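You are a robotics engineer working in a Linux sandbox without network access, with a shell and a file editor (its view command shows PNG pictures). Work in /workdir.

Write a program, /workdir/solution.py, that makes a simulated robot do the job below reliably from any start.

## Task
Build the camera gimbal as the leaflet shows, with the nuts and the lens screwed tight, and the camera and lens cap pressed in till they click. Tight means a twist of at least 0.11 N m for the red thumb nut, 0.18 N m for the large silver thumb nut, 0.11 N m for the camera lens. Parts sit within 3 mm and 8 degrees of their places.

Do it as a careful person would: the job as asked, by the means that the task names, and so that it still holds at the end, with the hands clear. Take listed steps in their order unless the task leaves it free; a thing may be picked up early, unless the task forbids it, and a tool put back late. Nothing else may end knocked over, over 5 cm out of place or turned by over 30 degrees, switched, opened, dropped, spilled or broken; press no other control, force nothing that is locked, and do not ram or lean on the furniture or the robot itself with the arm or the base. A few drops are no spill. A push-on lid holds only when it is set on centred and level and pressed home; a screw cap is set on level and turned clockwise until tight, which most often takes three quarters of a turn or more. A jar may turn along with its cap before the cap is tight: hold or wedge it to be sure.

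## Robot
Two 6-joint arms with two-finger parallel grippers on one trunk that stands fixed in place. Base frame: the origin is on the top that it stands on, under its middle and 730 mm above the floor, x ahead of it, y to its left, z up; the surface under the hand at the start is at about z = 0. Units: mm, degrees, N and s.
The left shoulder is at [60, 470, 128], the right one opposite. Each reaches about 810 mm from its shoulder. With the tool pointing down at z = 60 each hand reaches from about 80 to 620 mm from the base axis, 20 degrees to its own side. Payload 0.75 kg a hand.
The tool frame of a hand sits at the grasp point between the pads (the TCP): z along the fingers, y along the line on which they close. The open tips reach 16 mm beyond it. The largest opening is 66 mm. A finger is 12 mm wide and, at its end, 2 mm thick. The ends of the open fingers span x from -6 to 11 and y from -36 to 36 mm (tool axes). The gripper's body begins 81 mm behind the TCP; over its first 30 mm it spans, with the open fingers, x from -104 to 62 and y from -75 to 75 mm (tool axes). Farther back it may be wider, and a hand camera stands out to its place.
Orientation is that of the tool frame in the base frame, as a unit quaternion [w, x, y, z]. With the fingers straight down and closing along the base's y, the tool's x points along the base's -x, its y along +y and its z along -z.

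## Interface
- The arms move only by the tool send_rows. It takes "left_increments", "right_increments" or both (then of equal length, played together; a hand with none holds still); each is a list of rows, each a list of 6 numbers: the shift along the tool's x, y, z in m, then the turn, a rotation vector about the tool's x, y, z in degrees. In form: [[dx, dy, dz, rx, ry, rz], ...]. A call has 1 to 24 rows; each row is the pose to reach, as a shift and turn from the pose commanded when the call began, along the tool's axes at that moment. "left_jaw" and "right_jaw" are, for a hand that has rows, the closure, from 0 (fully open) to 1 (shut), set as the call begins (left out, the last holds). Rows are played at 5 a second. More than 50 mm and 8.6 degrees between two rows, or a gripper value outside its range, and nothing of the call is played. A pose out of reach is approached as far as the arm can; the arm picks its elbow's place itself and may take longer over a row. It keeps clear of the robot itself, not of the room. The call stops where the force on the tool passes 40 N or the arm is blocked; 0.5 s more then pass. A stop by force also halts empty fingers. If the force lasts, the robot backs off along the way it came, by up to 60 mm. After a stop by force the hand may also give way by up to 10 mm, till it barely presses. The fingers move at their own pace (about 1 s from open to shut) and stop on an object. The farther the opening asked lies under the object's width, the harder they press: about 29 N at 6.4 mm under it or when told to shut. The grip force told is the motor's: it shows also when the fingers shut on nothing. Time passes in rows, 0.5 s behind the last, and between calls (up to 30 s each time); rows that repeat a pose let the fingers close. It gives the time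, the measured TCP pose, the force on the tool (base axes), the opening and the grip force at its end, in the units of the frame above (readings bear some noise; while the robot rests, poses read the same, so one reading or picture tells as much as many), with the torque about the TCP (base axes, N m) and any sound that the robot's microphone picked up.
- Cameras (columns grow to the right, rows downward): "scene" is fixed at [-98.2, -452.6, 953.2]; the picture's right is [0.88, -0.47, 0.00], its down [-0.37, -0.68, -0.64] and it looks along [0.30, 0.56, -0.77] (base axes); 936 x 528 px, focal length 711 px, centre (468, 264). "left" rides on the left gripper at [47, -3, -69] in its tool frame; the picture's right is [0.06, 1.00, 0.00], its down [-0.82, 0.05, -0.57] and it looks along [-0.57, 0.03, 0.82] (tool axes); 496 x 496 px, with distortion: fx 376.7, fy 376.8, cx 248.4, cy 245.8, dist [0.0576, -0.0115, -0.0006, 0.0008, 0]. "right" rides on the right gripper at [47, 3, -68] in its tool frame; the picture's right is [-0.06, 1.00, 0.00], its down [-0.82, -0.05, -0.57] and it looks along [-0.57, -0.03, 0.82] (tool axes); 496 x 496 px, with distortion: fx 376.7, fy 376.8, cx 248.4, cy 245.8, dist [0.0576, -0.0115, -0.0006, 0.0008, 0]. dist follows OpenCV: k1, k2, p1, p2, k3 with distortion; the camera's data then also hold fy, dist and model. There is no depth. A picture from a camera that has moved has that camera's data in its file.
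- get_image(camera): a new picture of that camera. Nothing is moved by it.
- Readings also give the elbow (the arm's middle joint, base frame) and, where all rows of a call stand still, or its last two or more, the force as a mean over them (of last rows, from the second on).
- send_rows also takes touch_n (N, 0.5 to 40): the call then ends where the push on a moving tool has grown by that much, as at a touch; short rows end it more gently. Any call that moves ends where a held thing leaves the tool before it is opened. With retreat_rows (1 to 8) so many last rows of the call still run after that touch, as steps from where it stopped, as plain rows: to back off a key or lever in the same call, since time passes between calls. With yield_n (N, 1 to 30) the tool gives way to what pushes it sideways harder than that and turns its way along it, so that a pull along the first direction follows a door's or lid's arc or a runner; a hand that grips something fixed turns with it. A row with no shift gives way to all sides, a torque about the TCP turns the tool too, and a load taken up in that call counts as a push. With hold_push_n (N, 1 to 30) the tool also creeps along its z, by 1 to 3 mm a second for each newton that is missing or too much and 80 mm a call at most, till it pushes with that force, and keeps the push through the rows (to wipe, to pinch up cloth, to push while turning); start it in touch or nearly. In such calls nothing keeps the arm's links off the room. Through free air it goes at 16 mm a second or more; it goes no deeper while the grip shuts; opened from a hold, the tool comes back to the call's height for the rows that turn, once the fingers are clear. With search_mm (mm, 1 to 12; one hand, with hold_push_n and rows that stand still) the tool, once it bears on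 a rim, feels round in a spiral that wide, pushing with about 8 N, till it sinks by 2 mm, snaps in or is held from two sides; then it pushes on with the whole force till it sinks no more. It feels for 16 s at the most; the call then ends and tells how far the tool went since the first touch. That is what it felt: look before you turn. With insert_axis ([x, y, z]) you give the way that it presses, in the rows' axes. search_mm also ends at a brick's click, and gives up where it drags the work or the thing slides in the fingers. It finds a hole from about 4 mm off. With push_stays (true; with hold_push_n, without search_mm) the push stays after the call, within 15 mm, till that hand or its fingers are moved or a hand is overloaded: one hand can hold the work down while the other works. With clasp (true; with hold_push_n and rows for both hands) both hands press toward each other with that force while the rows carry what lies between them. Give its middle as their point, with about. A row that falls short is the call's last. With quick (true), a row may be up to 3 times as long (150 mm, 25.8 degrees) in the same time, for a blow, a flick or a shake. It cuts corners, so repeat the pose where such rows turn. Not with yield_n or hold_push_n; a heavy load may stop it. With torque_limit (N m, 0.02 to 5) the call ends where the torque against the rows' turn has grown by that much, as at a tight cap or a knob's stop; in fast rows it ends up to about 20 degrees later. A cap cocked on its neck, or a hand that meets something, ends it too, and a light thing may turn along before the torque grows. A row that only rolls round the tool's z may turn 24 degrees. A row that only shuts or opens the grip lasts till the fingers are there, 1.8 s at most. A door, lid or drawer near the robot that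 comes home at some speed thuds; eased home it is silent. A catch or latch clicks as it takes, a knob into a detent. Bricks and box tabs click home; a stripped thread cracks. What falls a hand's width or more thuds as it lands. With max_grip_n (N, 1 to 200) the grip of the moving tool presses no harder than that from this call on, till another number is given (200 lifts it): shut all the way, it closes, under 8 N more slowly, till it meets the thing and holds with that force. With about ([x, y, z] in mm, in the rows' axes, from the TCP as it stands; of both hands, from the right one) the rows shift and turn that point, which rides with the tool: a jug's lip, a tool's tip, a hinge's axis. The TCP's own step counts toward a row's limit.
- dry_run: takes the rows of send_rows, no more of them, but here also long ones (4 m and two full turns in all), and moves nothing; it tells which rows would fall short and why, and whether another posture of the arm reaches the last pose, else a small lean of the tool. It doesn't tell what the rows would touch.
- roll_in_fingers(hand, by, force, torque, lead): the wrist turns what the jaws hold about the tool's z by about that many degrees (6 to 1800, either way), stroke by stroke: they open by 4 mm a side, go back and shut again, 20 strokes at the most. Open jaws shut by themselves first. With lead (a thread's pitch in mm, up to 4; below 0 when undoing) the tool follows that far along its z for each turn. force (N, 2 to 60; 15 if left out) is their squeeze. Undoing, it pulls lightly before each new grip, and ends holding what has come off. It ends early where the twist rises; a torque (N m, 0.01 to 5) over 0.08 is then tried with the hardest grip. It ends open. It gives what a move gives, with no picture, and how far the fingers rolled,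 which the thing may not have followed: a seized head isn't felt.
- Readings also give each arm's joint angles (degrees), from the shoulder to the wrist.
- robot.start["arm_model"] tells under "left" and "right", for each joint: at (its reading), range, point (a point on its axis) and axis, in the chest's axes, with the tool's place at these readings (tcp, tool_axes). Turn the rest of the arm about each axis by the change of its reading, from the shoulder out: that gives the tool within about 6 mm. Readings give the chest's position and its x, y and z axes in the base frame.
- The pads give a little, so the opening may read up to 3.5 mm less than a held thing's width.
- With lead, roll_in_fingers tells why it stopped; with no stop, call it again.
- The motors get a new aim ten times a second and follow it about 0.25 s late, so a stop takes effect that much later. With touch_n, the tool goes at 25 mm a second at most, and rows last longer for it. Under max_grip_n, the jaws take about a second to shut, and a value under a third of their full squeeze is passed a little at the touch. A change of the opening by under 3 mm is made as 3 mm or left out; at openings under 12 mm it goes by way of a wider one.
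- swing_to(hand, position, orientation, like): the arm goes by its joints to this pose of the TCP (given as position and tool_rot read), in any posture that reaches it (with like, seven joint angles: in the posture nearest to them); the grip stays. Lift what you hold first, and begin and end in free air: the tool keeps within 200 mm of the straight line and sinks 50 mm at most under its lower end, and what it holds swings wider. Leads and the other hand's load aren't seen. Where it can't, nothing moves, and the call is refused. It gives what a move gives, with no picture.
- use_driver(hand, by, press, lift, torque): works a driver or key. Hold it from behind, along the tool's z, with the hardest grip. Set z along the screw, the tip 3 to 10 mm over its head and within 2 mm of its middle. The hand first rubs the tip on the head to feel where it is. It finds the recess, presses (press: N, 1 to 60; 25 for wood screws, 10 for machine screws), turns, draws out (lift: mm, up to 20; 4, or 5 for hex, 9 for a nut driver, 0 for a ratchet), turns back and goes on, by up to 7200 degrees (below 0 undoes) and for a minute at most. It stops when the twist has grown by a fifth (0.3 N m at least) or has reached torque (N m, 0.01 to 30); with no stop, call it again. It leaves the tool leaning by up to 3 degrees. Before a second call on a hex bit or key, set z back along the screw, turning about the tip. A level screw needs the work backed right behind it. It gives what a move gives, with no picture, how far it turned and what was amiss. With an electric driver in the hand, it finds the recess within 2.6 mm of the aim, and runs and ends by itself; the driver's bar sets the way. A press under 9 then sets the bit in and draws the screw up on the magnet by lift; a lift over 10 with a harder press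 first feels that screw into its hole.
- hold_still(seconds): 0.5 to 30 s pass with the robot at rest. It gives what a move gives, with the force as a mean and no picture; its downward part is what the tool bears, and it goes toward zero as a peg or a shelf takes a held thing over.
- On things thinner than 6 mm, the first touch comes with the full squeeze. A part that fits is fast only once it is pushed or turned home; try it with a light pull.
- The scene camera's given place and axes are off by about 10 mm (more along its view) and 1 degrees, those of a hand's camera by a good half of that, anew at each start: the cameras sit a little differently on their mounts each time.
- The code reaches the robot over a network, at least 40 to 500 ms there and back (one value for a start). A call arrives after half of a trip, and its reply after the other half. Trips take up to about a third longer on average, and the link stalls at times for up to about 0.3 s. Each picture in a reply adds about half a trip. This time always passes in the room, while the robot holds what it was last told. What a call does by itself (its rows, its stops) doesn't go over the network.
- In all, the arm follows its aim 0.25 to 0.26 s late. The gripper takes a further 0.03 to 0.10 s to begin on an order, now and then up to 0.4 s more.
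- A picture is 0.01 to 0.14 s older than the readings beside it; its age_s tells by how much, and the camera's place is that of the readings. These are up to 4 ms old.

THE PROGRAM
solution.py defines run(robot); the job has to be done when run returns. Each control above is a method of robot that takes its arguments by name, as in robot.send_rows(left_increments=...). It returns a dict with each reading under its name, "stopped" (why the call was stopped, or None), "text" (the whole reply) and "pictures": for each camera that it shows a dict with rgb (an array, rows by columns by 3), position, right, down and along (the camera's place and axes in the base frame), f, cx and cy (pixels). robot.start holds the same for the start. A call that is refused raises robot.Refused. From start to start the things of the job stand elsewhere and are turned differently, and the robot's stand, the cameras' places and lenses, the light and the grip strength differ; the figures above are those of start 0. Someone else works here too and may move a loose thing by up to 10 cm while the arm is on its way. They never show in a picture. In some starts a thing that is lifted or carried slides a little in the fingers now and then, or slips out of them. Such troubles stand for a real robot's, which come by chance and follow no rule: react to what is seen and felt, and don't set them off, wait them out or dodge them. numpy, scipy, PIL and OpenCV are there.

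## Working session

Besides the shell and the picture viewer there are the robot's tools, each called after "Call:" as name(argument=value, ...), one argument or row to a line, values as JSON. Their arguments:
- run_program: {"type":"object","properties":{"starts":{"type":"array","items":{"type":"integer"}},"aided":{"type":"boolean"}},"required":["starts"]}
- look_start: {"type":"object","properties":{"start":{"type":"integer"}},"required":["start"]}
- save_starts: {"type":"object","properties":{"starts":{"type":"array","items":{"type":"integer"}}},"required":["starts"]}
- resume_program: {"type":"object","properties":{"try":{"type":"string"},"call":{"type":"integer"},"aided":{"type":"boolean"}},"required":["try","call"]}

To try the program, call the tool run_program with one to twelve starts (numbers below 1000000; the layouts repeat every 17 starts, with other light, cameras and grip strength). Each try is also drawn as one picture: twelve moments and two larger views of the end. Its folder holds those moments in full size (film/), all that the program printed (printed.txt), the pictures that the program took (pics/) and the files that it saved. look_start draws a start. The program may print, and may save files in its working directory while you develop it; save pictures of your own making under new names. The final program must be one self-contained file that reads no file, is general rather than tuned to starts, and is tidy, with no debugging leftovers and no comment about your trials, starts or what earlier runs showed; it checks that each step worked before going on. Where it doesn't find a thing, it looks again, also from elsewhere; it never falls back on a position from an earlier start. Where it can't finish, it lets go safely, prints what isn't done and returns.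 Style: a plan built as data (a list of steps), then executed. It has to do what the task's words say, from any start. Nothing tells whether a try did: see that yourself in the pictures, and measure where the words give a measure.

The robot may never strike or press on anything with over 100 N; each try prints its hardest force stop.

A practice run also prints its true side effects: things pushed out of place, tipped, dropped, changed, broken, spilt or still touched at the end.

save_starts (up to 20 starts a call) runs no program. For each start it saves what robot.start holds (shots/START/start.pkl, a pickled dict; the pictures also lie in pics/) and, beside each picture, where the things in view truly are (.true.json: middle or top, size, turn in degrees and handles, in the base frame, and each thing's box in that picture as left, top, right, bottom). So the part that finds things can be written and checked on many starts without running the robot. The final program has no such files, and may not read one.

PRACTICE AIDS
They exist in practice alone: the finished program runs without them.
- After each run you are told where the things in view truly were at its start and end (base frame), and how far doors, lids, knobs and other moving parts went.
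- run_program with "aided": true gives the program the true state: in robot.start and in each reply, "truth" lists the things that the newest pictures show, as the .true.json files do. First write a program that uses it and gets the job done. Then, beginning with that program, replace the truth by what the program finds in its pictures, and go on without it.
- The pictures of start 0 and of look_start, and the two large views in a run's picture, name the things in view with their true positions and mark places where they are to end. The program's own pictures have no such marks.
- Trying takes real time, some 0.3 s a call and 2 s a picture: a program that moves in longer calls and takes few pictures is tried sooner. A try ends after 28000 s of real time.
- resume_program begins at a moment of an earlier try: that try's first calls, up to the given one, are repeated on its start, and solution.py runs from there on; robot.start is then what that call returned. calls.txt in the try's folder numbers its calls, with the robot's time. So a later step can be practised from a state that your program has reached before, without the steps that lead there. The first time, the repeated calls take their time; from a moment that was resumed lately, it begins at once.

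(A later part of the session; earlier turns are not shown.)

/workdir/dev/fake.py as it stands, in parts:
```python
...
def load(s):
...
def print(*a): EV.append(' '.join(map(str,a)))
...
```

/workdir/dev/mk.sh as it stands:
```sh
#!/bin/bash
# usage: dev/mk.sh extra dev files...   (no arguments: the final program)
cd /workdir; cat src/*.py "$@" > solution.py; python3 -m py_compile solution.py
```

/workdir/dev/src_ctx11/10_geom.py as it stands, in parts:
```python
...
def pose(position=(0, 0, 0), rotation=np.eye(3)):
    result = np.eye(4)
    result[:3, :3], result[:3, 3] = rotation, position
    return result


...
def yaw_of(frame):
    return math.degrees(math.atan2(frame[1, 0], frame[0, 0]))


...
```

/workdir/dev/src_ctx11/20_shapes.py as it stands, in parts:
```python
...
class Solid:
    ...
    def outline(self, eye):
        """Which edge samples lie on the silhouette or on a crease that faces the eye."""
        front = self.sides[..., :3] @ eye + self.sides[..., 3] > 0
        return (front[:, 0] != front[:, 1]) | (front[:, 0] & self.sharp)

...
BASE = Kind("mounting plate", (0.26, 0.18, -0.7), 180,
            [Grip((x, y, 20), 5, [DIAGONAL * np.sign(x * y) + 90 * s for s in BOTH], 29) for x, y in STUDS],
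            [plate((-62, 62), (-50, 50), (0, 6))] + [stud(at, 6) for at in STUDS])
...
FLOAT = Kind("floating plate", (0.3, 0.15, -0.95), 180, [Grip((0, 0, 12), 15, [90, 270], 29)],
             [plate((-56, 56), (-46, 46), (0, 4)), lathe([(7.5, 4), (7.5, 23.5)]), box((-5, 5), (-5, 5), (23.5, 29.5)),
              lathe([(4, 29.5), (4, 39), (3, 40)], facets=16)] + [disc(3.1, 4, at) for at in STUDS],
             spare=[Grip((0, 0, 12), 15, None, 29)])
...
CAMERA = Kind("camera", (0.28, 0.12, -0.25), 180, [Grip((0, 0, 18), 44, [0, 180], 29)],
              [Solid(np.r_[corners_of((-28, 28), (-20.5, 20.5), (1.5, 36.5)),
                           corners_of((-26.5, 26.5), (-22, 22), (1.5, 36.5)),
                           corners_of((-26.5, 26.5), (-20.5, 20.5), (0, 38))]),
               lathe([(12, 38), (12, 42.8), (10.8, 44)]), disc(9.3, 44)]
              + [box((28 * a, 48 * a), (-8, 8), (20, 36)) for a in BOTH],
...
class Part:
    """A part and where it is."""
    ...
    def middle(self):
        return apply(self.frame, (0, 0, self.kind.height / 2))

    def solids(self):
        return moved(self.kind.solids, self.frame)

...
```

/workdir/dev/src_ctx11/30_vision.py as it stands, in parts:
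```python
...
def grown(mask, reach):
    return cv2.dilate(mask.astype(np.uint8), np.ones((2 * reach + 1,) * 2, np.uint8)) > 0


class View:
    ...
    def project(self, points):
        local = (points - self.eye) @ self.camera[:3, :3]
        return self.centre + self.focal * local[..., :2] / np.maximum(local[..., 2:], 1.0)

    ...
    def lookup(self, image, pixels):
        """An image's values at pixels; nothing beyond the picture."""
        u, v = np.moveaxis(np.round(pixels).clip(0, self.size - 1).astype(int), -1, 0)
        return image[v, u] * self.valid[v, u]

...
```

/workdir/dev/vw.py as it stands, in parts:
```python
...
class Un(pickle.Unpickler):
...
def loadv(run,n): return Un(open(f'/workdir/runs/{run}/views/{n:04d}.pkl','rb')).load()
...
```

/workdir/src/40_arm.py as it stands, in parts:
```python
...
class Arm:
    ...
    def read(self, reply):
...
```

View /workdir/view/a.png

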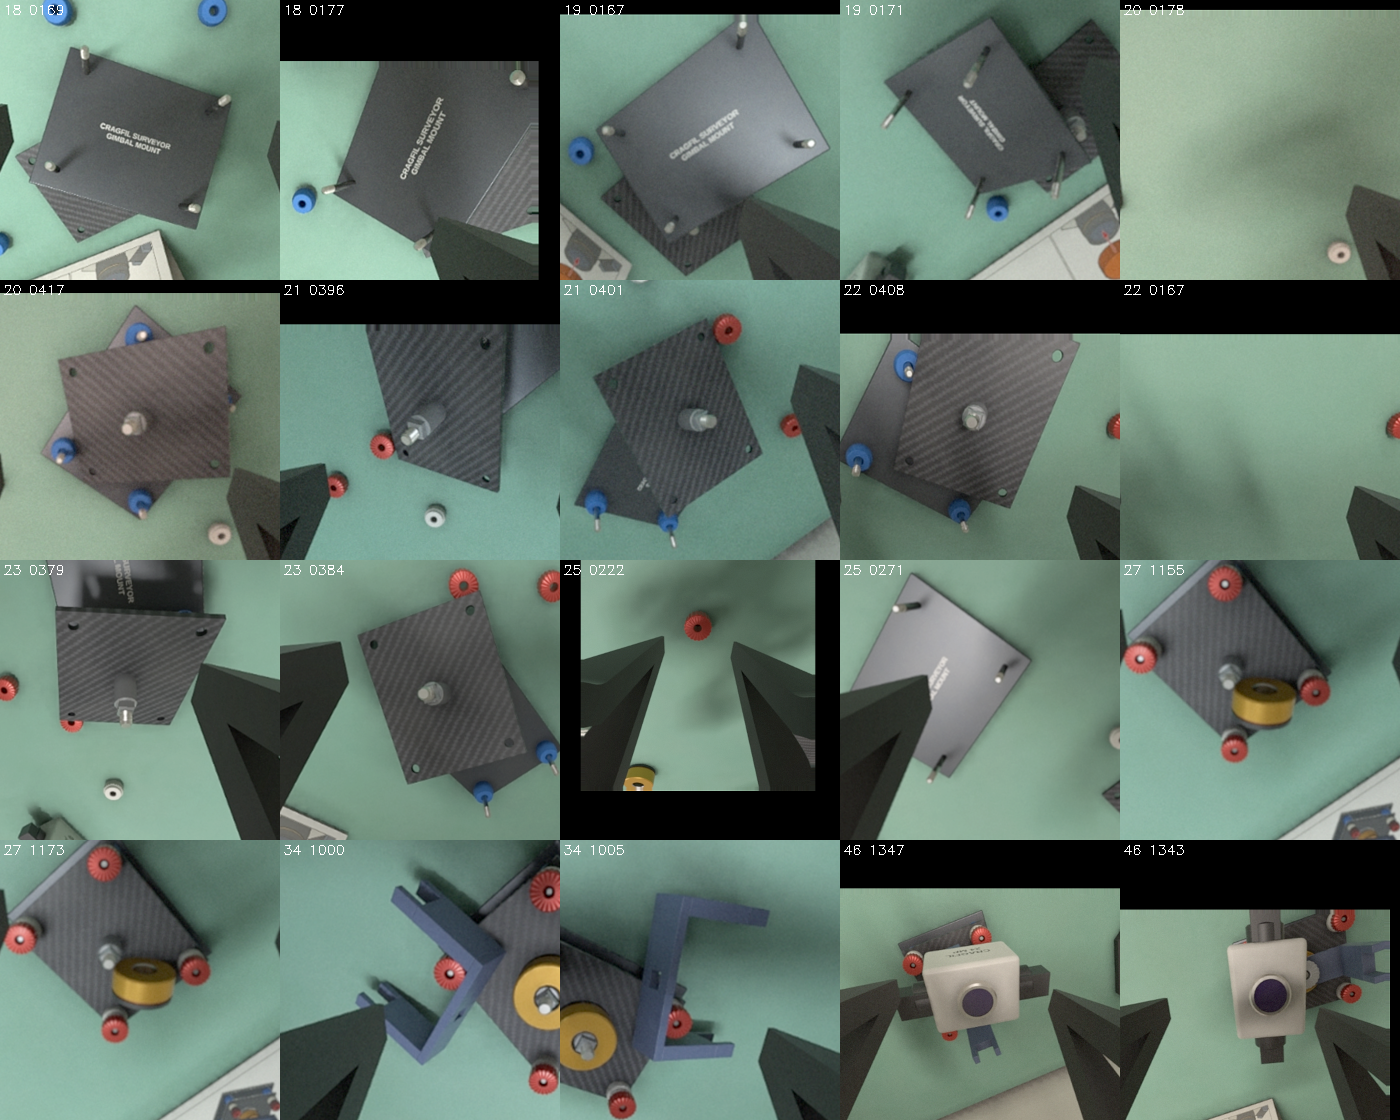

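```bash
cd /workdir && cat > dev/rum.py <<'EOF'
def rummage(bench, kind, views):
    """Looks for a part that lies tilted on others, by trying out poses against all the views at once."""
    eye = np.array([0.0, 0.0, 300.0])
    points, tangents = (np.concatenate([getattr(solid, name)[solid.outline(eye)] for solid in kind.solids])
                        for name in ("samples", "tangents"))
    few = bench.dice.permutation(len(points))[:60]
    known = [solid for part in bench.parts for solid in part.solids()]
    gaps, frees = [], []
    for view in views:
        frees.append(view.free())
        gaps.append(distance_transform_edt(view.bare & frees[-1]))
    count = 400000
    near = bench.dice.choice(len(bench.parts), count, p=(lambda w: w / w.sum())(np.array([p.kind.height * (p.kind.radius + kind.radius)**2 for p in bench.parts])))
    spread = np.array([[part.kind.radius + kind.radius] * 2 + [0, 35, 35, 180] for part in bench.parts])[near]
    poses = bench.dice.uniform(-1, 1, (count, 6)) * spread
    poses[:, :2] += np.array([part.middle[:2] for part in bench.parts])[near]
    poses[:, 2] = bench.dice.random(count) * np.array([part.kind.height for part in bench.parts])[near]

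    def turns_of(poses):
        return (Rotation.from_rotvec(poses[:, 3:] * [1, 1, 0], degrees=True) * Rotation.from_rotvec(poses[:, 3:] * [0, 0, 1], degrees=True)).as_matrix().transpose(0, 2, 1)

    places = points[few[:12]] @ turns_of(poses) + poses[:, None, :3]
    for view, gap in zip(views, gaps):
        fine = view.lookup(gap, view.project(places)).max(axis=1) < 14
        poses, places = poses[fine], places[fine]
    print('  left',len(poses))
    poses = poses[:20000]
    for blur in np.geomspace(8, 1, 10):
        turns = turns_of(poses)
        total, seen = np.zeros(len(poses)), np.full(len(poses), 100.0)
        for view, gap, free in zip(views, gaps, frees):
            some = view.lookup(free, view.project(poses[:, :3])) & (np.linalg.norm(poses[:, :3] - view.eye, axis=1) < 400)
            if not some.any(): continue
            grain = view.grain * view.odd
            grain = cv2.GaussianBlur(grain.real, (0, 0), blur) + 1j * cv2.GaussianBlur(grain.imag, (0, 0), blur)
            places = points[few] @ turns[some] + poses[some, None, :3]
            normals, pixels = view.normals(places, tangents[few] @ turns[some]), view.project(places)
            merit = (view.lookup(grain, pixels) * (normals[..., 0] - 1j * normals[..., 1])**2).real * math.hypot(1, blur / 2)
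            total[some] += (merit - (view.lookup(gap, pixels) / (2 * blur + 2)).clip(0, 1)**2).sum(axis=1)
            seen[some] += view.lookup(free, pixels).sum(axis=1)
        order = np.argsort(-total / seen)
        best = poses[order[:150]]
        print('  blur %.1f'%blur,(total/seen)[order[0]].round(2),seen[order[0]],best[0])
        poses = np.r_[best, np.repeat(best, 20, axis=0) + bench.dice.normal(0, 0.5 * blur, (3000, 6))]
    return pose(best[0, :3], turns_of(best[:1])[0].T)
EOF
cat > dev/t55.py <<'EOF'
from vw import *
import time
exec(open('dev/rum.py').read())
C={18:((390,308,41),BASE,165,49,26),19:((364,179,40),BASE,163,173,23),20:((363,345,45),FLOAT,404,77,21),21:((315,332,53),FLOAT,379,69,30),22:((325,349,54),FLOAT,404,51,17),23:((349,261,52),FLOAT,375,59,31),46:((348,340,134),CAMERA,1339,-17,0)}
def data(s):
    c,kind,n,yaw,tilt=C[s]; run=f'063_start{s}'
    f=max(glob.glob(f'runs/{run}/ck/*.pkl'),key=lambda p:int(os.path.basename(p)[:-4])); b=Un(open(f,'rb')).load()[1]
    ns=[int(os.path.basename(f)[:4]) for f in sorted(glob.glob(f'runs/{run}/views/*.pkl'))]
    return b,[loadv(run,k)[0] for k in ns if k>n]
if __name__=='__main__':
  for s in map(int,sys.argv[1:]):
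    c,kind,n,yaw,tilt=C[s]; b,views=data(s); views=views[:24]; t=time.time()
    known=[x for p in b.parts for x in p.solids()]
    for v in views:
        m=np.zeros(v.valid.shape,bool); u=np.round(v.project(v.outline(known,[])[0])).astype(int).clip(0,495); m[u[:,1],u[:,0]]=1
        v.odd=v.free()&~grown(m,3)
    f=rummage(b,kind,views); print(s,len(views),'found',Part(kind,f).middle,'yaw %.0f tilt %.0f'%(yaw_of(f),math.degrees(math.acos(f[2,2]))),'true',c,yaw,tilt,'%.0fs'%(time.time()-t))
EOF
timeout 550 python3 dev/t55.py 18 20 21 2>&1 | cut -c1-160
```

```text
  left 44015
  blur 8.0 0.41 421.0 [532.97 187.23  23.92  -3.31 -20.8   88.82]
  blur 6.3 0.41 426.0 [533.7  184.05  16.87  -4.99 -22.9   89.8 ]
  blur 5.0 0.4 252.0 [531.43 129.57  25.53 -12.79 -27.93  87.84]
  blur 4.0 0.37 423.0 [531.89 186.    19.94   0.01 -29.08  93.2 ]
  blur 3.2 0.34 425.0 [532.41 188.27  18.4    1.6  -26.05  92.49]
  blur 2.5 0.31 423.0 [532.84 189.08  17.14   0.34 -20.8   92.5 ]
  blur 2.0 0.3 291.0 [532.37 130.9   20.83  -9.29 -22.46  89.31]
  blur 1.6 0.28 424.0 [532.7  189.11  17.85   0.36 -22.39  92.08]
  blur 1.3 0.27 292.0 [532.72 130.67  19.23  -7.24 -19.44  88.73]
  blur 1.0 0.26 291.0 [532.56 130.81  20.48  -7.67 -19.76  88.94]
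18 24 found [524.64 133.88  42.39] yaw 88 tilt 21 true (390, 308, 41) 49 26 11s
  left 68666
  blur 8.0 0.18 598.0 [368.36 358.51  17.88  25.65  21.16  -6.72]
  blur 6.3 0.21 622.0 [367.45 350.31  -1.26  36.58  25.52 172.41]
  blur 5.0 0.21 620.0 [367.91 349.63  -1.2   41.68  23.43 169.67]
  blur 4.0 0.2 620.0 [367.24 351.64   5.24  46.85  27.14 173.25]
  blur 3.2 0.22 601.0 [366.04 349.7   18.99  21.99  -0.51  77.98]
  blur 2.5 0.26 595.0 [365.6  349.78  22.14  24.11  -0.89  77.65]
  blur 2.0 0.29 593.0 [365.34 350.27  22.82  24.44  -2.92  76.95]
  blur 1.6 0.33 650.0 [365.31 349.65  23.55  22.05  -3.42  77.91]
  blur 1.3 0.36 645.0 [364.62 349.5   25.4   21.74  -3.28  77.29]
  blur 1.0 0.38 643.0 [364.99 349.39  25.79  20.71  -4.66  77.52]
20 24 found [363.4  342.33  44.44] yaw 78 tilt 21 true (363, 345, 45) 77 21 12s
  left 57568
  blur 8.0 0.23 537.0 [333.03 338.55   6.13   6.93 -12.38  67.66]
  blur 6.3 0.24 510.0 [329.73 334.38  25.73  23.63 -20.89  69.86]
  blur 5.0 0.26 501.0 [ 323.25  335.55   35.43    7.66  -26.78 -115.43]
  blur 4.0 0.33 522.0 [ 327.15  332.18   34.36    8.09  -27.67 -114.95]
  blur 3.2 0.33 521.0 [ 325.71  332.5    36.18    8.48  -28.83 -113.98]
  blur 2.5 0.36 520.0 [ 325.46  333.47   35.63    9.53  -28.96 -114.73]
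  blur 2.0 0.36 522.0 [ 326.12  333.22   34.91    9.55  -27.2  -114.44]
  blur 1.6 0.37 522.0 [ 325.83  333.64   34.62    9.42  -28.14 -114.77]
  blur 1.3 0.37 521.0 [ 325.83  333.28   35.48    9.36  -28.83 -114.85]
  blur 1.0 0.37 521.0 [ 325.83  333.28   35.48    9.36  -28.83 -114.85]
21 24 found [316.23 330.16  52.74] yaw -111 tilt 30 true (315, 332, 53) 69 30 12s
```

```bash
cd /workdir && dev/mk.sh && cmp solution.py dev/final_v3.py && echo same && wc -l solution.py && cat dev/rum.py && cat dev/t55.py
```

```text
same
1940 solution.py
def rummage(bench, kind, views):
    """Looks for a part that lies tilted on others, by trying out poses against all the views at once."""
    eye = np.array([0.0, 0.0, 300.0])
    points, tangents = (np.concatenate([getattr(solid, name)[solid.outline(eye)] for solid in kind.solids])
                        for name in ("samples", "tangents"))
    few = bench.dice.permutation(len(points))[:60]
    known = [solid for part in bench.parts for solid in part.solids()]
    gaps, frees = [], []
    for view in views:
        frees.append(view.free())
        gaps.append(distance_transform_edt(view.bare & frees[-1]))
    count = 400000
    near = bench.dice.choice(len(bench.parts), count, p=(lambda w: w / w.sum())(np.array([p.kind.height * (p.kind.radius + kind.radius)**2 for p in bench.parts])))
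    spread = np.array([[part.kind.radius + kind.radius] * 2 + [0, 35, 35, 180] for part in bench.parts])[near]
    poses = bench.dice.uniform(-1, 1, (count, 6)) * spread
    poses[:, :2] += np.array([part.middle[:2] for part in bench.parts])[near]
    poses[:, 2] = bench.dice.random(count) * np.array([part.kind.height for part in bench.parts])[near]

    def turns_of(poses):
        return (Rotation.from_rotvec(poses[:, 3:] * [1, 1, 0], degrees=True) * Rotation.from_rotvec(poses[:, 3:] * [0, 0, 1], degrees=True)).as_matrix().transpose(0, 2, 1)

    places = points[few[:12]] @ turns_of(poses) + poses[:, None, :3]
    for view, gap in zip(views, gaps):
        fine = view.lookup(gap, view.project(places)).max(axis=1) < 14
        poses, places = poses[fine], places[fine]
    print('  left',len(poses))
    poses = poses[:20000]
    for blur in np.geomspace(8, 1, 10):
        turns = turns_of(poses)
        total, seen = np.zeros(len(poses)), np.full(len(poses), 100.0)
        for view, gap, free in zip(views, gaps, frees):
            some = view.lookup(free, view.project(poses[:, :3])) & (np.linalg.norm(poses[:, :3] - view.eye, axis=1) < 400)
            if not some.any(): continue
            grain = view.grain * view.odd
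            grain = cv2.GaussianBlur(grain.real, (0, 0), blur) + 1j * cv2.GaussianBlur(grain.imag, (0, 0), blur)
            places = points[few] @ turns[some] + poses[some, None, :3]
            normals, pixels = view.normals(places, tangents[few] @ turns[some]), view.project(places)
            merit = (view.lookup(grain, pixels) * (normals[..., 0] - 1j * normals[..., 1])**2).real * math.hypot(1, blur / 2)
            total[some] += (merit - (view.lookup(gap, pixels) / (2 * blur + 2)).clip(0, 1)**2).sum(axis=1)
            seen[some] += view.lookup(free, pixels).sum(axis=1)
        order = np.argsort(-total / seen)
        best = poses[order[:150]]
        print('  blur %.1f'%blur,(total/seen)[order[0]].round(2),seen[order[0]],best[0])
        poses = np.r_[best, np.repeat(best, 20, axis=0) + bench.dice.normal(0, 0.5 * blur, (3000, 6))]
    return pose(best[0, :3], turns_of(best[:1])[0].T)
from vw import *
import time
exec(open('dev/rum.py').read())
C={18:((390,308,41),BASE,165,49,26),19:((364,179,40),BASE,163,173,23),20:((363,345,45),FLOAT,404,77,21),21:((315,332,53),FLOAT,379,69,30),22:((325,349,54),FLOAT,404,51,17),23:((349,261,52),FLOAT,375,59,31),46:((348,340,134),CAMERA,1339,-17,0)}
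def data(s):
    c,kind,n,yaw,tilt=C[s]; run=f'063_start{s}'
    f=max(glob.glob(f'runs/{run}/ck/*.pkl'),key=lambda p:int(os.path.basename(p)[:-4])); b=Un(open(f,'rb')).load()[1]
    ns=[int(os.path.basename(f)[:4]) for f in sorted(glob.glob(f'runs/{run}/views/*.pkl'))]
    return b,[loadv(run,k)[0] for k in ns if k>n]
if __name__=='__main__':
  for s in map(int,sys.argv[1:]):
    c,kind,n,yaw,tilt=C[s]; b,views=data(s); views=views[:24]; t=time.time()
    known=[x for p in b.parts for x in p.solids()]
    for v in views:
        m=np.zeros(v.valid.shape,bool); u=np.round(v.project(v.outline(known,[])[0])).astype(int).clip(0,495); m[u[:,1],u[:,0]]=1
        v.odd=v.free()&~grown(m,3)
    f=rummage(b,kind,views); print(s,len(views),'found',Part(kind,f).middle,'yaw %.0f tilt %.0f'%(yaw_of(f),math.degrees(math.acos(f[2,2]))),'true',c,yaw,tilt,'%.0fs'%(time.time()-t))
```

```bash
cd /workdir && cat src/60_survey.py
```

```text
# ---------------------------------------------------------------- finding the parts

# The hand's distance, inward direction and height from the shoulder's foot; its roll, lean and bank.
SURVEY = [(290, 2, 210, 0, -12, 0), (190, 5, 210, 0, -30, 0), (330, 28, 210, 0, -12, 0),
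          (200, 35, 210, 0, -15, 0), (230, 65, 210, 0, -12, 0), (390, 48, 210, 0, -12, 0),
          (350, 68, 210, 0, -12, 0), (490, 68, 190, -100, 0, -15), (470, 60, 200, -40, 0, 0),
          (460, 56, 200, 70, 0, 0), (430, 55, 200, 150, 15, 0), (390, 40, 190, 90, 0, 15),
          (340, 55, 130, 20, -15, -15), (330, 45, 130, -60, 10, 15), (380, 30, 190, -90, 0, -15),
          (380, 40, 200, -150, 20, 0), (320, 15, 130, -30, 10, 0)]
PARK = (290, 0, 210, 0, 0, 0)


def station(arm, distance, inward, height, roll, lean, bank):
    heading = rot_z(-arm.sign * inward)
    rotation = heading @ turn((arm.sign * bank, 0, 0)) @ rot_y(-lean) @ tool_rotation(arm.sign * roll)
    return pose(arm.shoulder * [1, 1, 0] + heading @ [distance, 0, height], rotation)


def park(bench, arm):
    rest = station(arm, *PARK)
    if np.linalg.norm((arm.tool - rest)[:3, 3]) > 30:
        travel(bench, arm, rest)


def make_way_for(bench, arm):
    for other in bench.arms:
        if other is not arm:
            park(bench, other)


def tour(arm):
    """Pictures from all the stations, which lie high over everything."""
    views = []
    for place in [*SURVEY, PARK]:
        if not arm.follow(joint_path([arm.joints, arm.joints_to(station(arm, *place))]), opening=FULL_OPENING):
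            arm.send([np.zeros(6)] * 2)
            views.append(arm.look())
    arm.mat = mat_colour([view.rgb for view in views])
    return views


def find_fingers(views):
    """Points on the open fingers' edges and their pixels, from the median of an arm's pictures."""
    view = copy.copy(views[0])
    view.rgb = np.median([other.rgb for other in views], axis=0).astype(np.uint8)
    view.forget()
    edges = np.concatenate([(FINGER_EDGES + [0, FULL_OPENING / 2, 0]) * [1, side, 1] for side in BOTH])
    lines = [np.linspace(a, b, 14)[1:-1] for a, b in edges]
    local = np.concatenate(lines)
    points = apply(view.tool, local)
    tangents = np.concatenate([np.gradient(line, axis=0) for line in lines]) @ view.tool[:3, :3].T
    found = align(view, lambda motion: (apply(motion, points), tangents @ motion[:3, :3].T), view.camera,
                  np.array([8, 8, 15, 0.6, 0.6, 0.6]), grid((16, 0.7), (16, 0.7), (36, 1.5), 0, 0, 0))
    pixels = view.project(apply(found.frame, points))
    shift = (inverse(found.frame @ view.tool) @ view.camera - view.arm.mount)[:3, 3]
    view.arm.set_errors(view.arm.errors + np.r_[np.zeros(9), shift, np.zeros(5)])
    shown = view.lookup(view.valid, pixels)
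    return local[shown], pixels[shown]


Sighting = namedtuple("Sighting", "kind frame quality view")
OTHER_COLOUR = 1.5


def blobs(view, free):
    """The patches that aren't mat, with their holes filled."""
    mask = cv2.morphologyEx((free & ~view.bare).astype(np.uint8), cv2.MORPH_OPEN, np.ones((3, 3), np.uint8))
    for contour in cv2.findContours(mask, cv2.RETR_EXTERNAL, cv2.CHAIN_APPROX_SIMPLE)[0]:
        if cv2.contourArea(contour) > 90:
            yield cv2.drawContours(np.zeros_like(mask), [contour], 0, 1, -1).astype(bool)


def centroid(mask):
    moments = cv2.moments(mask.astype(np.uint8))
    return np.array([moments["m10"], moments["m01"]]) / max(moments["m00"], 1)


def off_colour(view, kind, mask):
    """How far the things in a mask are from a kind's colour, which gloss may pale; up to 1 is a match."""
    tints = view.tints[mask & ~view.bare]
    if kind.tint is None or not len(tints):
        return 0.0
    shades = np.linspace(kind.tint, (0.28, 0.12, kind.tint[2]), 5)[:3]
    return np.linalg.norm((tints.mean(axis=0) - shades) / [0.25, 0.2, 1.4], axis=1).min()


def strangeness(view, part, free):
    return off_colour(view, part.kind, view.silhouette(part.kind.face, part.frame) & free)


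def overlay(view, kind, blob, free):
    """The standing pose in which a part covers a blob best, and how well."""
    level = np.concatenate([solid.samples[:, 2] for solid in kind.face]).mean() * 0.6
    middle = view.on_level(centroid(blob), level)
    distance = np.linalg.norm(middle - view.eye)
    rated = [(0, None)]
    if distance < 480 and 0.2 < blob.sum() / (np.pi * (kind.radius * view.focal[0] / distance)**2) < 3.2:
        for yaw in np.arange(0, kind.period or 1, 12):
            frame = pose(middle * [1, 1, 0], rot_z(yaw))
            for _ in range(2):
                shown = view.silhouette(kind.face, frame) & free
                frame = pose(middle - view.on_level(centroid(shown), level)) @ frame if shown.any() else frame
            shown = view.silhouette(kind.face, frame) & free
            rated.append((np.count_nonzero(shown & blob) / np.count_nonzero(shown | blob), frame))
    return max(rated, key=lambda entry: entry[0])


def cover(view, part, free):
    """How much of a part's place a view shows, and how much of that is taken by something."""
    if not view.lookup(view.valid, view.project(part.middle)):
        return 0.0, 0.0
    whole = view.silhouette(part.kind.face, part.frame)
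    shown = whole & free
    return shown.sum() / max(whole.sum(), 1), (shown & ~view.bare).sum() / max(shown.sum(), 1)


def stands_out(view, part, free):
    """Whether a part is well in view, fills its outline and has mat round it."""
    shown, taken = cover(view, part, free)
    whole = view.silhouette(part.kind.solids, part.frame)
    rim = grown(whole, 5) & ~grown(whole, 3) & free
    inside = view.lookup(view.valid, view.project(apply(part.frame, part.kind.cloud))).mean()
    return min(shown, inside) > 0.7 and taken > 0.65 and rim.sum() > 20 and view.bare[rim].mean() > 0.7


def guesses(view, kind, frame):
    """The poses that a part may have if it seems to stand at frame."""
    if not kind.askew:
        return [frame @ pose(rotation=rot_z(yaw)) for yaw in range(0, kind.period or 1, 180)]
    rotations = [turn(tilt * rot_z(side)[0]) @ frame[:3, :3] for tilt in (7, 14, 21) for side in range(0, 360, 30)]
    pixel = view.project(frame[:3, 3])
    return [pose(view.on_level(pixel, -(kind.hull.corners @ rotation[2]).min()), rotation) for rotation in rotations]


def freedom(kind, shift, swing, rise=0.0):
    """How far a part may be off its supposed pose, along and about its axes."""
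    loose = 4 * kind.askew
    return shift, shift, max(rise, loose), loose, loose, swing * (kind.period > 0)


def sightings(view, kinds, unsure=0.0, blockers=(), within=True):
    """The parts of these kinds that a view shows within a mask; unsure is the doubt in its height."""
    found, free = [], view.free(blockers) & within
    for blob in blobs(view, free):
        rivals = []
        for kind in kinds:
            strange = off_colour(view, kind, blob)
            overlap, frame = overlay(view, kind, blob, free) if strange < 1 else (0, None)
            if overlap > 0.6:
                pitch, turned = np.linalg.norm(frame[:3, 3] - view.eye) / 150, kind.period > 0
                steps = grid((3 * pitch, pitch), (3 * pitch, pitch), 0, 0, 0, (9, 1.5) if turned else 0)
                best = max((fit(view, kind.solids, guess, freedom(kind, 20, 20, unsure), steps, blockers)
                            for guess in guesses(view, kind, frame)), key=lambda each: each.quality)
                if best.quality > FAIR_FIT + 0.05 + 0.1 * kind.askew and stands_out(view, Part(kind, best.frame), free):
                    merit = best.quality / kind.clarity * overlap * (1 - 0.3 * strange)
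                    rivals.append(Sighting(kind, best.frame, merit, view))
        found += sorted(rivals, key=lambda sighting: sighting.quality)[-1:]
    view.forget()
    return found


def sightings_on_deck(bench, view, kinds):
    """The parts of these kinds that have fallen onto the gimbal's upper plate."""
    deck = [solid for solid in bench.gimbal.solids() if solid.flat][-1]
    level = deck.corners[:, 2].max()
    blockers = [solid for part in bench.parts for solid in part.solids() if not (solid.flat and part is bench.gimbal)]
    shown = view.silhouette([deck]) & view.free(blockers)
    if shown.sum() < 3000:
        return []
    contrast, above = view.tints - np.median(view.tints[shown], axis=0), copy.copy(view)
    above.bare = view.bare | ((abs(contrast[..., :2]) < 0.3).all(axis=2) & (contrast[..., 2] < 0.45))
    above.locate(level)
    return [sighting._replace(frame=raised(sighting.frame, level), view=view)
            for sighting in sightings(above, kinds, blockers=moved(blockers, pose((0, 0, -level))))
            if deck.distance(sighting.frame[None, :3, 3] + [0, 0, level - 1])[0] < 0]


def is_gone(view, part, free):
    shown, taken = cover(view, part, free)
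    return shown > 0.6 and taken < 0.3


def take_stock(bench, views, seen):
    """Enters the best attested of the sighted parts, as far as they are missing."""
    frees, rated = [view.free() for view in views], []
    for sighting in seen:
        mates = [other for other in seen if other.kind is sighting.kind
                 and np.linalg.norm((other.frame - sighting.frame)[:3, 3]) < 10]
        nearness = [other.quality / np.linalg.norm(other.frame[:3, 3] - other.view.eye) for other in mates]
        if mates[np.argmax(nearness)] is sighting:
            part = Part(sighting.kind, sighting.frame)
            denials = sum(is_gone(view, part, free) for view, free in zip(views, frees))
            rated.append((sum(other.quality for other in mates) - denials, part))
    for support, part in sorted(rated, key=lambda entry: -entry[0]):
        if support > 0 and part.kind.upright in bench.missing and not any(map(part.overlaps, bench.parts)):
            bench.add(part)


ERROR_SIZES = np.array([1.3, 0.5, 0.5, 3, 3, 3, 8, 5, 3, 10, 8, 12, 0.6, 0.6, 0.6, 0.3, 0.3])


def calibrate(arms, views, seen, fingertips, tolerances, touches=()):
    """Finds the errors with which all sightings of a round part fall on one place.

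    Sightings of a kind count as the same part while they are about a tolerance apart. touches
    are arms with joint angles at which their fingertips lay on the table.
    """
    seen = [sighting for sighting in seen if not sighting.kind.period]
    pixels = [s.view.project(Part(s.kind, s.frame).middle) for s in seen]
    pairs = np.array([(i, j) for (i, a), (j, b) in itertools.combinations(enumerate(seen), 2)
                      if a.kind is b.kind and a.view is not b.view]).reshape(-1, 2).T
    firsts = [next(view for view in views if view.arm is arm) for arm in arms]

    def measure(errors):
        for arm, own in zip(arms, errors.reshape(len(arms), -1)):
            arm.set_errors(own)
        for view in views:
            view.locate()
        places = np.array([s.view.on_level(pixel, s.kind.height / 2) for s, pixel in zip(seen, pixels)])
        tips = np.concatenate([view.project(apply(view.tool, local)) - shown
                               for view, (local, shown) in zip(firsts, fingertips)])
        heights = [4 * apply(arm.tool_at(joints), TIPS)[2] for arm, joints in touches]
        return places, np.r_[(places[pairs[0]] - places[pairs[1]])[:, :2].ravel(), tips.ravel() / 2, heights]

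    errors, prior = np.concatenate([arm.errors for arm in arms]), 1 / np.tile(ERROR_SIZES, len(arms))**2
    for tolerance in tolerances:
        places, misses = measure(errors)
        slopes = np.array([measure(errors + 0.01 * unit)[1] - misses for unit in np.eye(len(errors))]) / 0.01
        rays = places - [s.view.eye for s in seen]
        blur = ((rays**2).sum(axis=1) / rays[:, 2] / 1200)**2
        doubt = blur[pairs[0]] + blur[pairs[1]] + tolerance**2 / 4
        weights = np.exp(-(misses[:2 * len(doubt)].reshape(-1, 2)**2).sum(axis=1) / (10 * doubt))
        partners = np.bincount(pairs.ravel(), np.tile(weights, 2), len(seen)) + 1
        weights = np.repeat(4 * weights / (partners[pairs[0]] + partners[pairs[1]]) / doubt, 2)
        weighted = slopes * np.r_[weights, np.full(len(misses) - len(weights), 5.0)]
        errors = errors - np.linalg.solve(weighted @ slopes.T + np.diag(prior), weighted @ misses + prior * errors)
    measure(errors)


def touch_table(bench, arm):
    """Joint angles at which the fingertips lie on the table, at free spots all over the arm's reach."""
    spots, touches = CELLS[bench.room() > 40], []
    for distance, inward in ((220, 35), (350, 25), (500, 25), (510, 60), (350, 60)):
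        spot = spots[np.linalg.norm(spots - station(arm, distance, inward, 0, 0, 0, 0)[:3, 3], axis=1).argmin()]
        tool = pose(spot + [0, 0, TIPS[2]], tool_rotation(arm.bearing(spot)[1]))
        roomy = clearance(tool, fingers(6) + HOUSING, bench.obstacles()) > 12
        if roomy and route(bench, arm, raised(tool, 50), [tool]):
            travel(bench, arm, raised(tool, 50), opening=6)
            if not arm.slide(raised(tool, 5), pace=8, touch_n=GENTLE) and arm.feel_down(7):
                touches.append((arm, arm.joints))
            arm.slide(raised(tool, 50))
    heights = [apply(arm.tool_at(joints), TIPS)[2] for _, joints in touches]
    return [touch for touch, height in zip(touches, heights) if abs(height - np.median([0, *heights])) < 2]


def survey(bench):
    """Calibrates the arms on the parts themselves and on the table, finds the parts and maps the rest."""
    for arm in bench.arms:
        arm.follow(joint_path([arm.joints, arm.joints_to(station(arm, *PARK))]))
    tours = [tour(arm) for arm in bench.arms]
    views, fingertips = sum(tours, []), [find_fingers(own) for own in tours]
    for view in views:
        view.locate()
    seen = [sighting for view in views for sighting in sightings(view, (BLUE, WHITE, RED, MOTOR, CAP), unsure=10)]
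    calibrate(bench.arms, views, seen, fingertips, np.geomspace(30, 1, 14))
    seen = [sighting for view in views for sighting in sightings(view, KIT)]
    take_stock(bench, views, seen)
    bench.chart(views)
    calibrate(bench.arms, views, seen, fingertips, (2, 1, 1), touch_table(bench, bench.builder))
    bench.strays += bench.missing
    round_up(bench)


def take_in(bench, view):
    """Brings the bench up to date with a picture: what has gone, what has been moved and what turns up."""
    free = view.free()
    for part in [part for part in bench.parts if is_gone(view, part, free)]:
        bench.lose(part)
    wanted = {posture for kind in bench.missing for posture in kind.postures}
    known = [solid for part in bench.parts for solid in part.solids()]
    seen = sightings(view, wanted | {part.kind for part in bench.parts}, blockers=known)
    for sighting, part in itertools.product(seen, list(bench.parts)):
        place = sighting.frame[:3, 3]
        if (part.kind is sighting.kind and part.kind not in wanted and bench.open_mat[cell_of(place)]
                and distances(part.middle, place) < 120 and cover(view, part, free)[0] < 0.6):
            bench.lose(part)
    # A part that has come to lie against some fixed thing shows its shape only over the open mat.
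    ground = view.on_level(np.indices(view.size).T, 0)
    seen += sightings(view, wanted, blockers=known, within=bench.room(*bench.parts)[cell_of(ground)] > CELL)
    if bench.gimbal in bench.parts:
        seen += sightings_on_deck(bench, view, wanted)
    # What stood there before a part went astray is not that part.
    take_stock(bench, [view], [sighting for sighting in seen if sighting.kind.upright not in bench.last_seen
                               or distances(bench.clutter, sighting.frame[:3, 3]).min(initial=CELL) > 0.75 * CELL])


def look_round(bench, arms, near):
    """Takes in pictures of the table, first near a point and then farther afield; pauses after each."""
    places = [(arm, station(arm, distance, inward, 200, roll, lean, 0)) for arm in arms
              for distance, lean in ((200, -20), (330, -10), (470, 0))
              for inward in (5, 26, 47, 68) for roll in (0, 90, -90)]
    for arm, tool in bench.ranked(places, lambda place: distances(apply(place[1], (-50, 0, 200)), near) / 12):
        make_way_for(bench, arm)
        if arm.allows(arm.joints_to(tool)) and route(bench, arm, tool):
            travel(bench, arm, tool, opening=FULL_OPENING)
            take_in(bench, arm.look())
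            yield


def search(bench, kind):
    """Looks for a missing part, starting where it was last seen; tells whether it was found."""
    near, wanted = bench.last_seen.get(kind, CELLS.mean(axis=(0, 1))), bench.missing.count(kind)
    return any(bench.missing.count(kind) < wanted for _ in look_round(bench, bench.arms, near))


def round_up(bench):
    """Looks for the parts that have just gone missing, so that nothing gets put down on them."""
    while bench.strays:
        kind = bench.strays.pop()
        if kind in bench.missing:
            search(bench, kind)
```

```bash
cd /workdir && cat src/70_handling.py
```

```text
# ---------------------------------------------------------------- picking up and putting down

Grasp = namedtuple("Grasp", "grip yaw lean")
LEANS = (0, 15, -15, 30, -25, 42)
BEST_REACH = 340
LIFT = 30


def grasp_pose(frame, grasp):
    """The tool pose of a grasp on a part at frame. A round part lies near the wrist's roll axis."""
    rotation = tool_rotation(grasp.yaw, grasp.lean)
    tips = TIPS * [0.25 if grasp.grip.yaws is None else 1, 1, 1]
    shift = rot_z(grasp.yaw) @ [grasp.lean / 20, 0, abs(grasp.lean) / 12]
    return frame @ pose(grasp.grip.tips - rotation @ tips + shift, rotation)


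def jaw_room(grip):
    return min(FULL_OPENING, grip.width + 18)


def approach_height(kind, grip):
    return max(kind.height - grip.tips[2] + 22, 40)


def backed(tool, distance):
    return tool @ pose((0, 0, -distance))


def awkwardness(arm, tool, rise, opening, obstacles):
    """How ill a pose suits, with the way to it along the fingers: inf where it can't be used."""
    tools = tool, backed(tool, rise)
    if not all(arm.allows(arm.joints_to(each)) for each in tools):
        return math.inf
    gap = min(clearance(each, fingers(opening) + HOUSING, obstacles) for each in tools)
    effort = abs(arm.joints_to(tool)[5]) / 30 + arm.bearing(tool[:3, 3])[0] / 50
    return effort - min(gap, 12) if gap > 3 else math.inf


def grasp_options(arm, frame, grips, lean):
    heading = arm.bearing(frame[:3, 3])[1] - yaw_of(frame)
    return [Grasp(grip, yaw, lean) for grip in grips for yaw in grip.yaws or heading + np.arange(-150, 151, 15)]


def grasp_cost(arm, part, grasp, obstacles):
    rise = approach_height(part.kind, grasp.grip)
    return awkwardness(arm, grasp_pose(part.frame, grasp), rise, jaw_room(grasp.grip), obstacles)


def grasps(bench, arm, part, grips, lean):
    """The best few grasps that the arm has a way to."""
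    options, obstacles = grasp_options(arm, part.frame, grips, lean), bench.obstacles(part)
    for grasp in bench.ranked(options, lambda each: grasp_cost(arm, part, each, obstacles))[:5]:
        tool = grasp_pose(part.frame, grasp)
        make_way_for(bench, arm)
        if route(bench, arm, backed(tool, approach_height(part.kind, grasp.grip)), [tool]):
            yield grasp


def can_be_righted(bench, part, obstacles):
    return part.kind is part.kind.upright or any(
        grasp_cost(arm, part, grasp, obstacles) < math.inf for arm in bench.arms
        for grasp in grasp_options(arm, part.frame, part.kind.grips, -TURNING_LEAN))


def spot(bench, view, part, doubt=8, swing=8, about=(0, 0)):
    """Updates where a standing part is from a close view, or takes it off the bench if it isn't there.

    It may have shifted by doubt, and turned by swing about a point of its own.
    """
    pitch, turned = np.linalg.norm(part.middle - view.eye) / 125, part.kind.period > 0
    blockers, found = bench.neighbours(part) + view.load, Fit(part.frame, 0.0, 0)
    for wider, coarser in ((1, 1), (2.5, 1.5)):
        if found.quality < GOOD_FIT:
            shifts, turns = (doubt * wider, pitch * coarser), (max(swing, 6 * wider), 1.5 * coarser)
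            other = fit(view, part.kind.solids, part.frame, freedom(part.kind, doubt, swing),
                        grid(shifts, shifts, 0, 0, 0, turns if turned else 0), blockers, part.frame @ pose((*about, 0)))
            found = other if other.samples > 20 and other.quality > found.quality + 0.05 else found
    least = FAIR_FIT if part.kind.radius > 15 else 0.45 * part.kind.clarity
    shown, free = Part(part.kind, found.frame), view.free(blockers)
    if found.quality < least or is_gone(view, shown, free) or strangeness(view, shown, free) > OTHER_COLOUR:
        bench.lose(part)
        raise Setback(f"the {part.kind.name} is not where it was")
    part.frame = found.frame if part.kind.askew else standing(found.frame, part.frame[2, 3])
    if part.kind.twin and part.kind.upright in bench.last_seen:
        check_way_up(view, part, blockers)


def check_way_up(view, part, blockers):
    """Swaps the ends of a part that may have fallen, if a close view has more evidence for that."""
    rated = []
    for kind, frame in ((part.kind, part.frame), (part.kind.twin, part.frame @ pose(rotation=rot_z(180)))):
        found = fit(view, kind.solids, frame, freedom(kind, 2, 2), blockers=blockers)
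        strange = strangeness(view, Part(kind, found.frame), view.free(blockers))
        rated.append(max(found.quality - FAIR_FIT, 0) * found.samples / (1 + strange**2 / 2))
    if rated[1] > 1.1 * rated[0]:
        part.kind, part.frame = kind, standing(found.frame, part.frame[2, 3])
        raise Setback(f"the {kind.name} lies the other way round")


def check_hold(bench, view):
    """Updates how the held part sits in the fingers, unless it looks far more like one that has slid."""
    arm, part = view.arm, view.arm.held
    expected, pivot, turned = view.tool @ arm.hold, view.tool @ pose(TIPS), part.kind.period > 0
    found = fit(view, part.kind.solids, expected, (1, 0.4, 0.02, 0.05, 0.05, turned), pivot=pivot)
    slid = fit(view, part.kind.solids, expected, (4, 0.5, 4, 2, 10, 3 * turned),
               grid((6, 1), 0, (6, 2), 0, (18, 6), 0), pivot=pivot)
    share = (0.83 if part.kind.radius < 12 else 0.66) * 0.9**bench.setbacks
    if found.quality < max(0.22, share * slid.quality):
        raise Setback(f"the {part.kind.name} has shifted in the fingers")
    arm.hold, part.frame = inverse(view.tool) @ found.frame, found.frame


def grips_well(arm, grip):
    return grip.width - min(4.5, 0.6 * grip.width) < arm.opening < grip.width + 2.5


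def squeeze(arm, grip):
    arm.set_jaws(0, grip.force)
    return grips_well(arm, grip)


def pick_up(bench, arm, part, grasp):
    rise, expected = approach_height(part.kind, grasp.grip), part.middle
    travel(bench, arm, backed(grasp_pose(part.frame, grasp), rise), opening=jaw_room(grasp.grip))
    spot(bench, arm.look(), part)
    if distances(part.middle, expected) > 8:
        raise Setback(f"the {part.kind.name} has been moved")
    tool = grasp_pose(part.frame, grasp)
    blocked = arm.slide(backed(tool, 1), pace=7, touch_n=GENTLE)
    if not blocked:
        arm.settle(tool, within=0.8)
    if blocked or not squeeze(arm, grasp.grip):
        bench.lose(part)
        raise Setback(f"the fingers missed the {part.kind.name}")
    hold = inverse(arm.tool) @ part.frame
    arm.held, arm.hold = part, pose((0, -apply(hold, grasp.grip.tips)[1], 0)) @ hold
    arm.grip, arm.source, arm.clicked = grasp.grip, part.frame, False
    if arm.slide(raised(arm.tool, LIFT)) or not grips_well(arm, grasp.grip):
        raise Setback(f"the {part.kind.name} could not be lifted")


def let_go(arm, rise):
    """Opens the fingers and draws the hand back."""
    part, arm.held = arm.held, None
    part.frame = arm.tool @ arm.hold
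    arm.set_jaws(min(FULL_OPENING, max(arm.opening, arm.grip.width) + 11))
    arm.slide(backed(arm.tool, rise), pace=9)


def put_down(bench, arm, frames):
    """Puts the held part down at the first of the frames that the arm has a way to."""
    part = arm.held
    tool = next((tool for tool in (frame @ inverse(arm.hold) for frame in frames)
                 if route(bench, arm, raised(tool, LIFT), [tool])), None)
    if tool is None:
        raise Setback(f"no place to put the {part.kind.name} down")
    travel(bench, arm, raised(tool, LIFT))
    arm.slide(raised(tool, 3), pace=7, touch_n=GENTLE)
    arm.feel_down(3)
    let_go(arm, approach_height(part.kind, arm.grip))
    part.frame = standing(part.frame)
    spot(bench, arm.look(), part)


def unhandiness(bench, points):
    """How far points lie outside the zone in which the builder works best."""
    offsets = points - bench.builder.shoulder
    inward = np.degrees(np.arctan2(-bench.builder.sign * offsets[..., 1], offsets[..., 0]))
    return np.maximum(abs(distances(offsets, 0) - BEST_REACH) - 60, 0) + 6 * np.maximum(abs(inward - 38) - 28, 0)


def free_places(bench, arm, costs):
    """A few frames at which an arm can put down what it holds, cheapest first; costs is a map of the cells."""
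    part, rise = arm.held, approach_height(arm.held.kind, arm.grip)
    room, obstacles = bench.room(part), bench.obstacles(part)
    wrist = apply(inverse(arm.hold), (0, 0, -HAND))
    reach = distances(CELLS, arm.shoulder)
    costs = (costs + 2 * np.maximum(reach - 540, 0) - np.minimum(room - part.kind.radius, 45)
             + bench.dice.normal(0, 4 * bench.setbacks, room.shape))
    usable = (room > 0.5 * part.kind.radius + 18) & (reach < 580 + np.hypot(*wrist[:2])) & (costs < math.inf)
    usable[1::2] = usable[:, 1::2] = False

    def best_frame(point):
        frames = [frame for frame in (pose(point, rot_z(yaw)) for yaw in range(0, 360, 20))
                  if room[cell_of(apply(frame, part.kind.cloud))].min() > 18]
        frames = bench.ranked(frames, lambda frame: awkwardness(
            arm, frame @ inverse(arm.hold), rise, arm.grip.width + 12, obstacles))
        return next((frame for frame in frames if can_be_righted(bench, Part(part.kind, frame), obstacles)), None)

    points = CELLS[usable][np.argsort(costs[usable])]
    frames = (frame for frame in map(best_frame, [*points[:80], *points[80:1200:7]]) if frame is not None)
    return (frame for frame in itertools.islice(frames, 6)
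            if any(ways(bench, arm, raised(frame @ inverse(arm.hold), LIFT))))


def relay(bench, part, costs):
    """Moves a part to a cheaper place on the table, with the arm that has to lean its hand least."""
    posture = part.kind.upright if part.kind.askew else part.kind
    for grips, lean, arm in itertools.product((part.kind.grips, part.kind.spare), LEANS, bench.arms):
        for grasp in grasps(bench, arm, part, grips, lean):
            if carry(bench, arm, part, grasp, costs, posture, np.eye(4)):
                return
    bench.lose(part)
    raise Setback(f"neither hand can move the {part.kind.name}")


def carry(bench, arm, part, grasp, costs, posture, tumble):
    """Takes a part and puts it down in a posture, if there is a place for it; tells whether there was."""
    tool, before = grasp_pose(part.frame, grasp), part.kind
    loaded = arm.imagine(raised(tool, LIFT), part, inverse(tool) @ part.frame @ tumble, grasp.grip)
    part.kind = posture
    place = next(free_places(bench, loaded, costs), None)
    part.kind = before
    if place is None:
        return False
    known = list(bench.parts)
    next(look_round(bench, [arm], place[:3, 3]), None)
    if bench.parts != known:
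        raise Setback("parts have been moved")
    pick_up(bench, arm, part, grasp)
    part.kind, arm.hold = posture, arm.hold @ tumble
    put_down(bench, arm, itertools.chain([place], free_places(bench, arm, costs)))
    return True


def turn_over(bench, part):
    """Gives a toppled part a quarter turn toward upright or, with no room for that, moves it into the open."""
    roomy = -bench.room(part)
    for arm in bench.arms:
        for grasp in grasps(bench, arm, part, part.kind.grips, -TURNING_LEAN):
            tumble = pose(rotation=rot_z(grasp.yaw)) @ part.kind.tumble
            if carry(bench, arm, part, grasp, unhandiness(bench, CELLS) / 3 + roomy, part.kind.righted, tumble):
                return
    relay(bench, part, np.where(distances(CELLS, part.middle) > 30, unhandiness(bench, CELLS) / 3 + roomy, math.inf))


def uncover(bench, kind):
    """Moves the larger parts that have gone astray before, as one of them may have fallen onto a missing part."""
    for part in [part for part in bench.parts if part is not bench.gimbal]:
        if part.kind.upright in bench.last_seen and part.kind.upright.radius > kind.radius + 2:
            clear = distances(CELLS, part.middle) > 2 * part.kind.radius + 30
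            relay(bench, part, np.where(clear, unhandiness(bench, CELLS), math.inf))


def locate(bench, kind):
    """The handiest part of a kind; before all, one that has fallen onto the gimbal."""
    if not any(part.kind.upright is kind for part in bench.parts) and not search(bench, kind):
        uncover(bench, kind)
        raise Setback(f"the {kind.name} is nowhere to be seen")
    parts = [part for part in bench.parts if part.kind.upright is kind]
    return bench.ranked(parts, lambda part: unhandiness(bench, part.middle) / 13 - 1000 * (part.frame[2, 3] > 3))[0]


def fetch(bench, kind):
    """Takes a part into the builder's upright hand, by way of handier places where need be."""
    part, costs = locate(bench, kind), unhandiness(bench, CELLS)
    for _ in range(8):
        if part.kind is not kind:
            turn_over(bench, part)
            continue
        for grasp in grasps(bench, bench.builder, part, kind.grips, 0):
            return pick_up(bench, bench.builder, part, grasp)
        elsewhere = (distances(CELLS, part.middle) > 30) & (costs <= max(costs[cell_of(part.middle)] - 30, 0))
        relay(bench, part, np.where(elsewhere, costs, math.inf))
    raise Setback(f"the {kind.name} can't be brought within reach")


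def choose_site(bench, base):
    """The place at which to build: handy, clear of tall things, and with few parts to be moved away."""
    tall = np.zeros_like(bench.open_mat)
    fixed = bench.obstacles(*bench.parts)
    tall[cell_of(fixed[(fixed[:, 2] > 100) & (fixed[:, 2] < 150)])] = True
    reach, headroom = distances(CELLS, bench.builder.shoulder), CELL * distance_transform_edt(~tall)
    costs = (abs(reach - BEST_REACH) / 2 + unhandiness(bench, CELLS)
             + 3 * sum(np.maximum(short, 0) for short in (315 - reach, 215 - headroom, 250 - CELLS[..., 0]))
             + sum((20 + part.kind.radius / 2) * in_the_way(part, CELLS) for part in bench.parts if part is not base))
    costs[bench.room(*bench.parts) < 110] = math.inf
    return CELLS[np.unravel_index(costs.argmin(), costs.shape)]


def in_the_way(part, site):
    """Whether a part lies on a site, or so far back that a leaning hand needs the site to get at it."""
    behind = max(0, 180 - part.middle[0])
    return distances(site, part.middle + [behind, 0, 0]) < 108 + part.kind.radius + 0.8 * behind


def set_up_site(bench):
    """Puts the mounting plate where the builder can work all round it."""
    base, handy = locate(bench, BASE), unhandiness(bench, CELLS)
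    if base.kind is not BASE:
        turn_over(bench, base)
    site = choose_site(bench, base)
    offsets = distances(CELLS, site)
    for part in [part for part in bench.parts if part is not base and in_the_way(part, site)]:
        relay(bench, part, np.where(offsets > 135 + part.kind.radius, handy, math.inf))
    for _ in range(4):
        if distances(base.middle, site) < 22:
            return
        relay(bench, base, np.where(offsets < distances(base.middle, site) - 10, 3 * offsets, math.inf))
    raise Setback("the mounting plate can't be brought to a free place")
```

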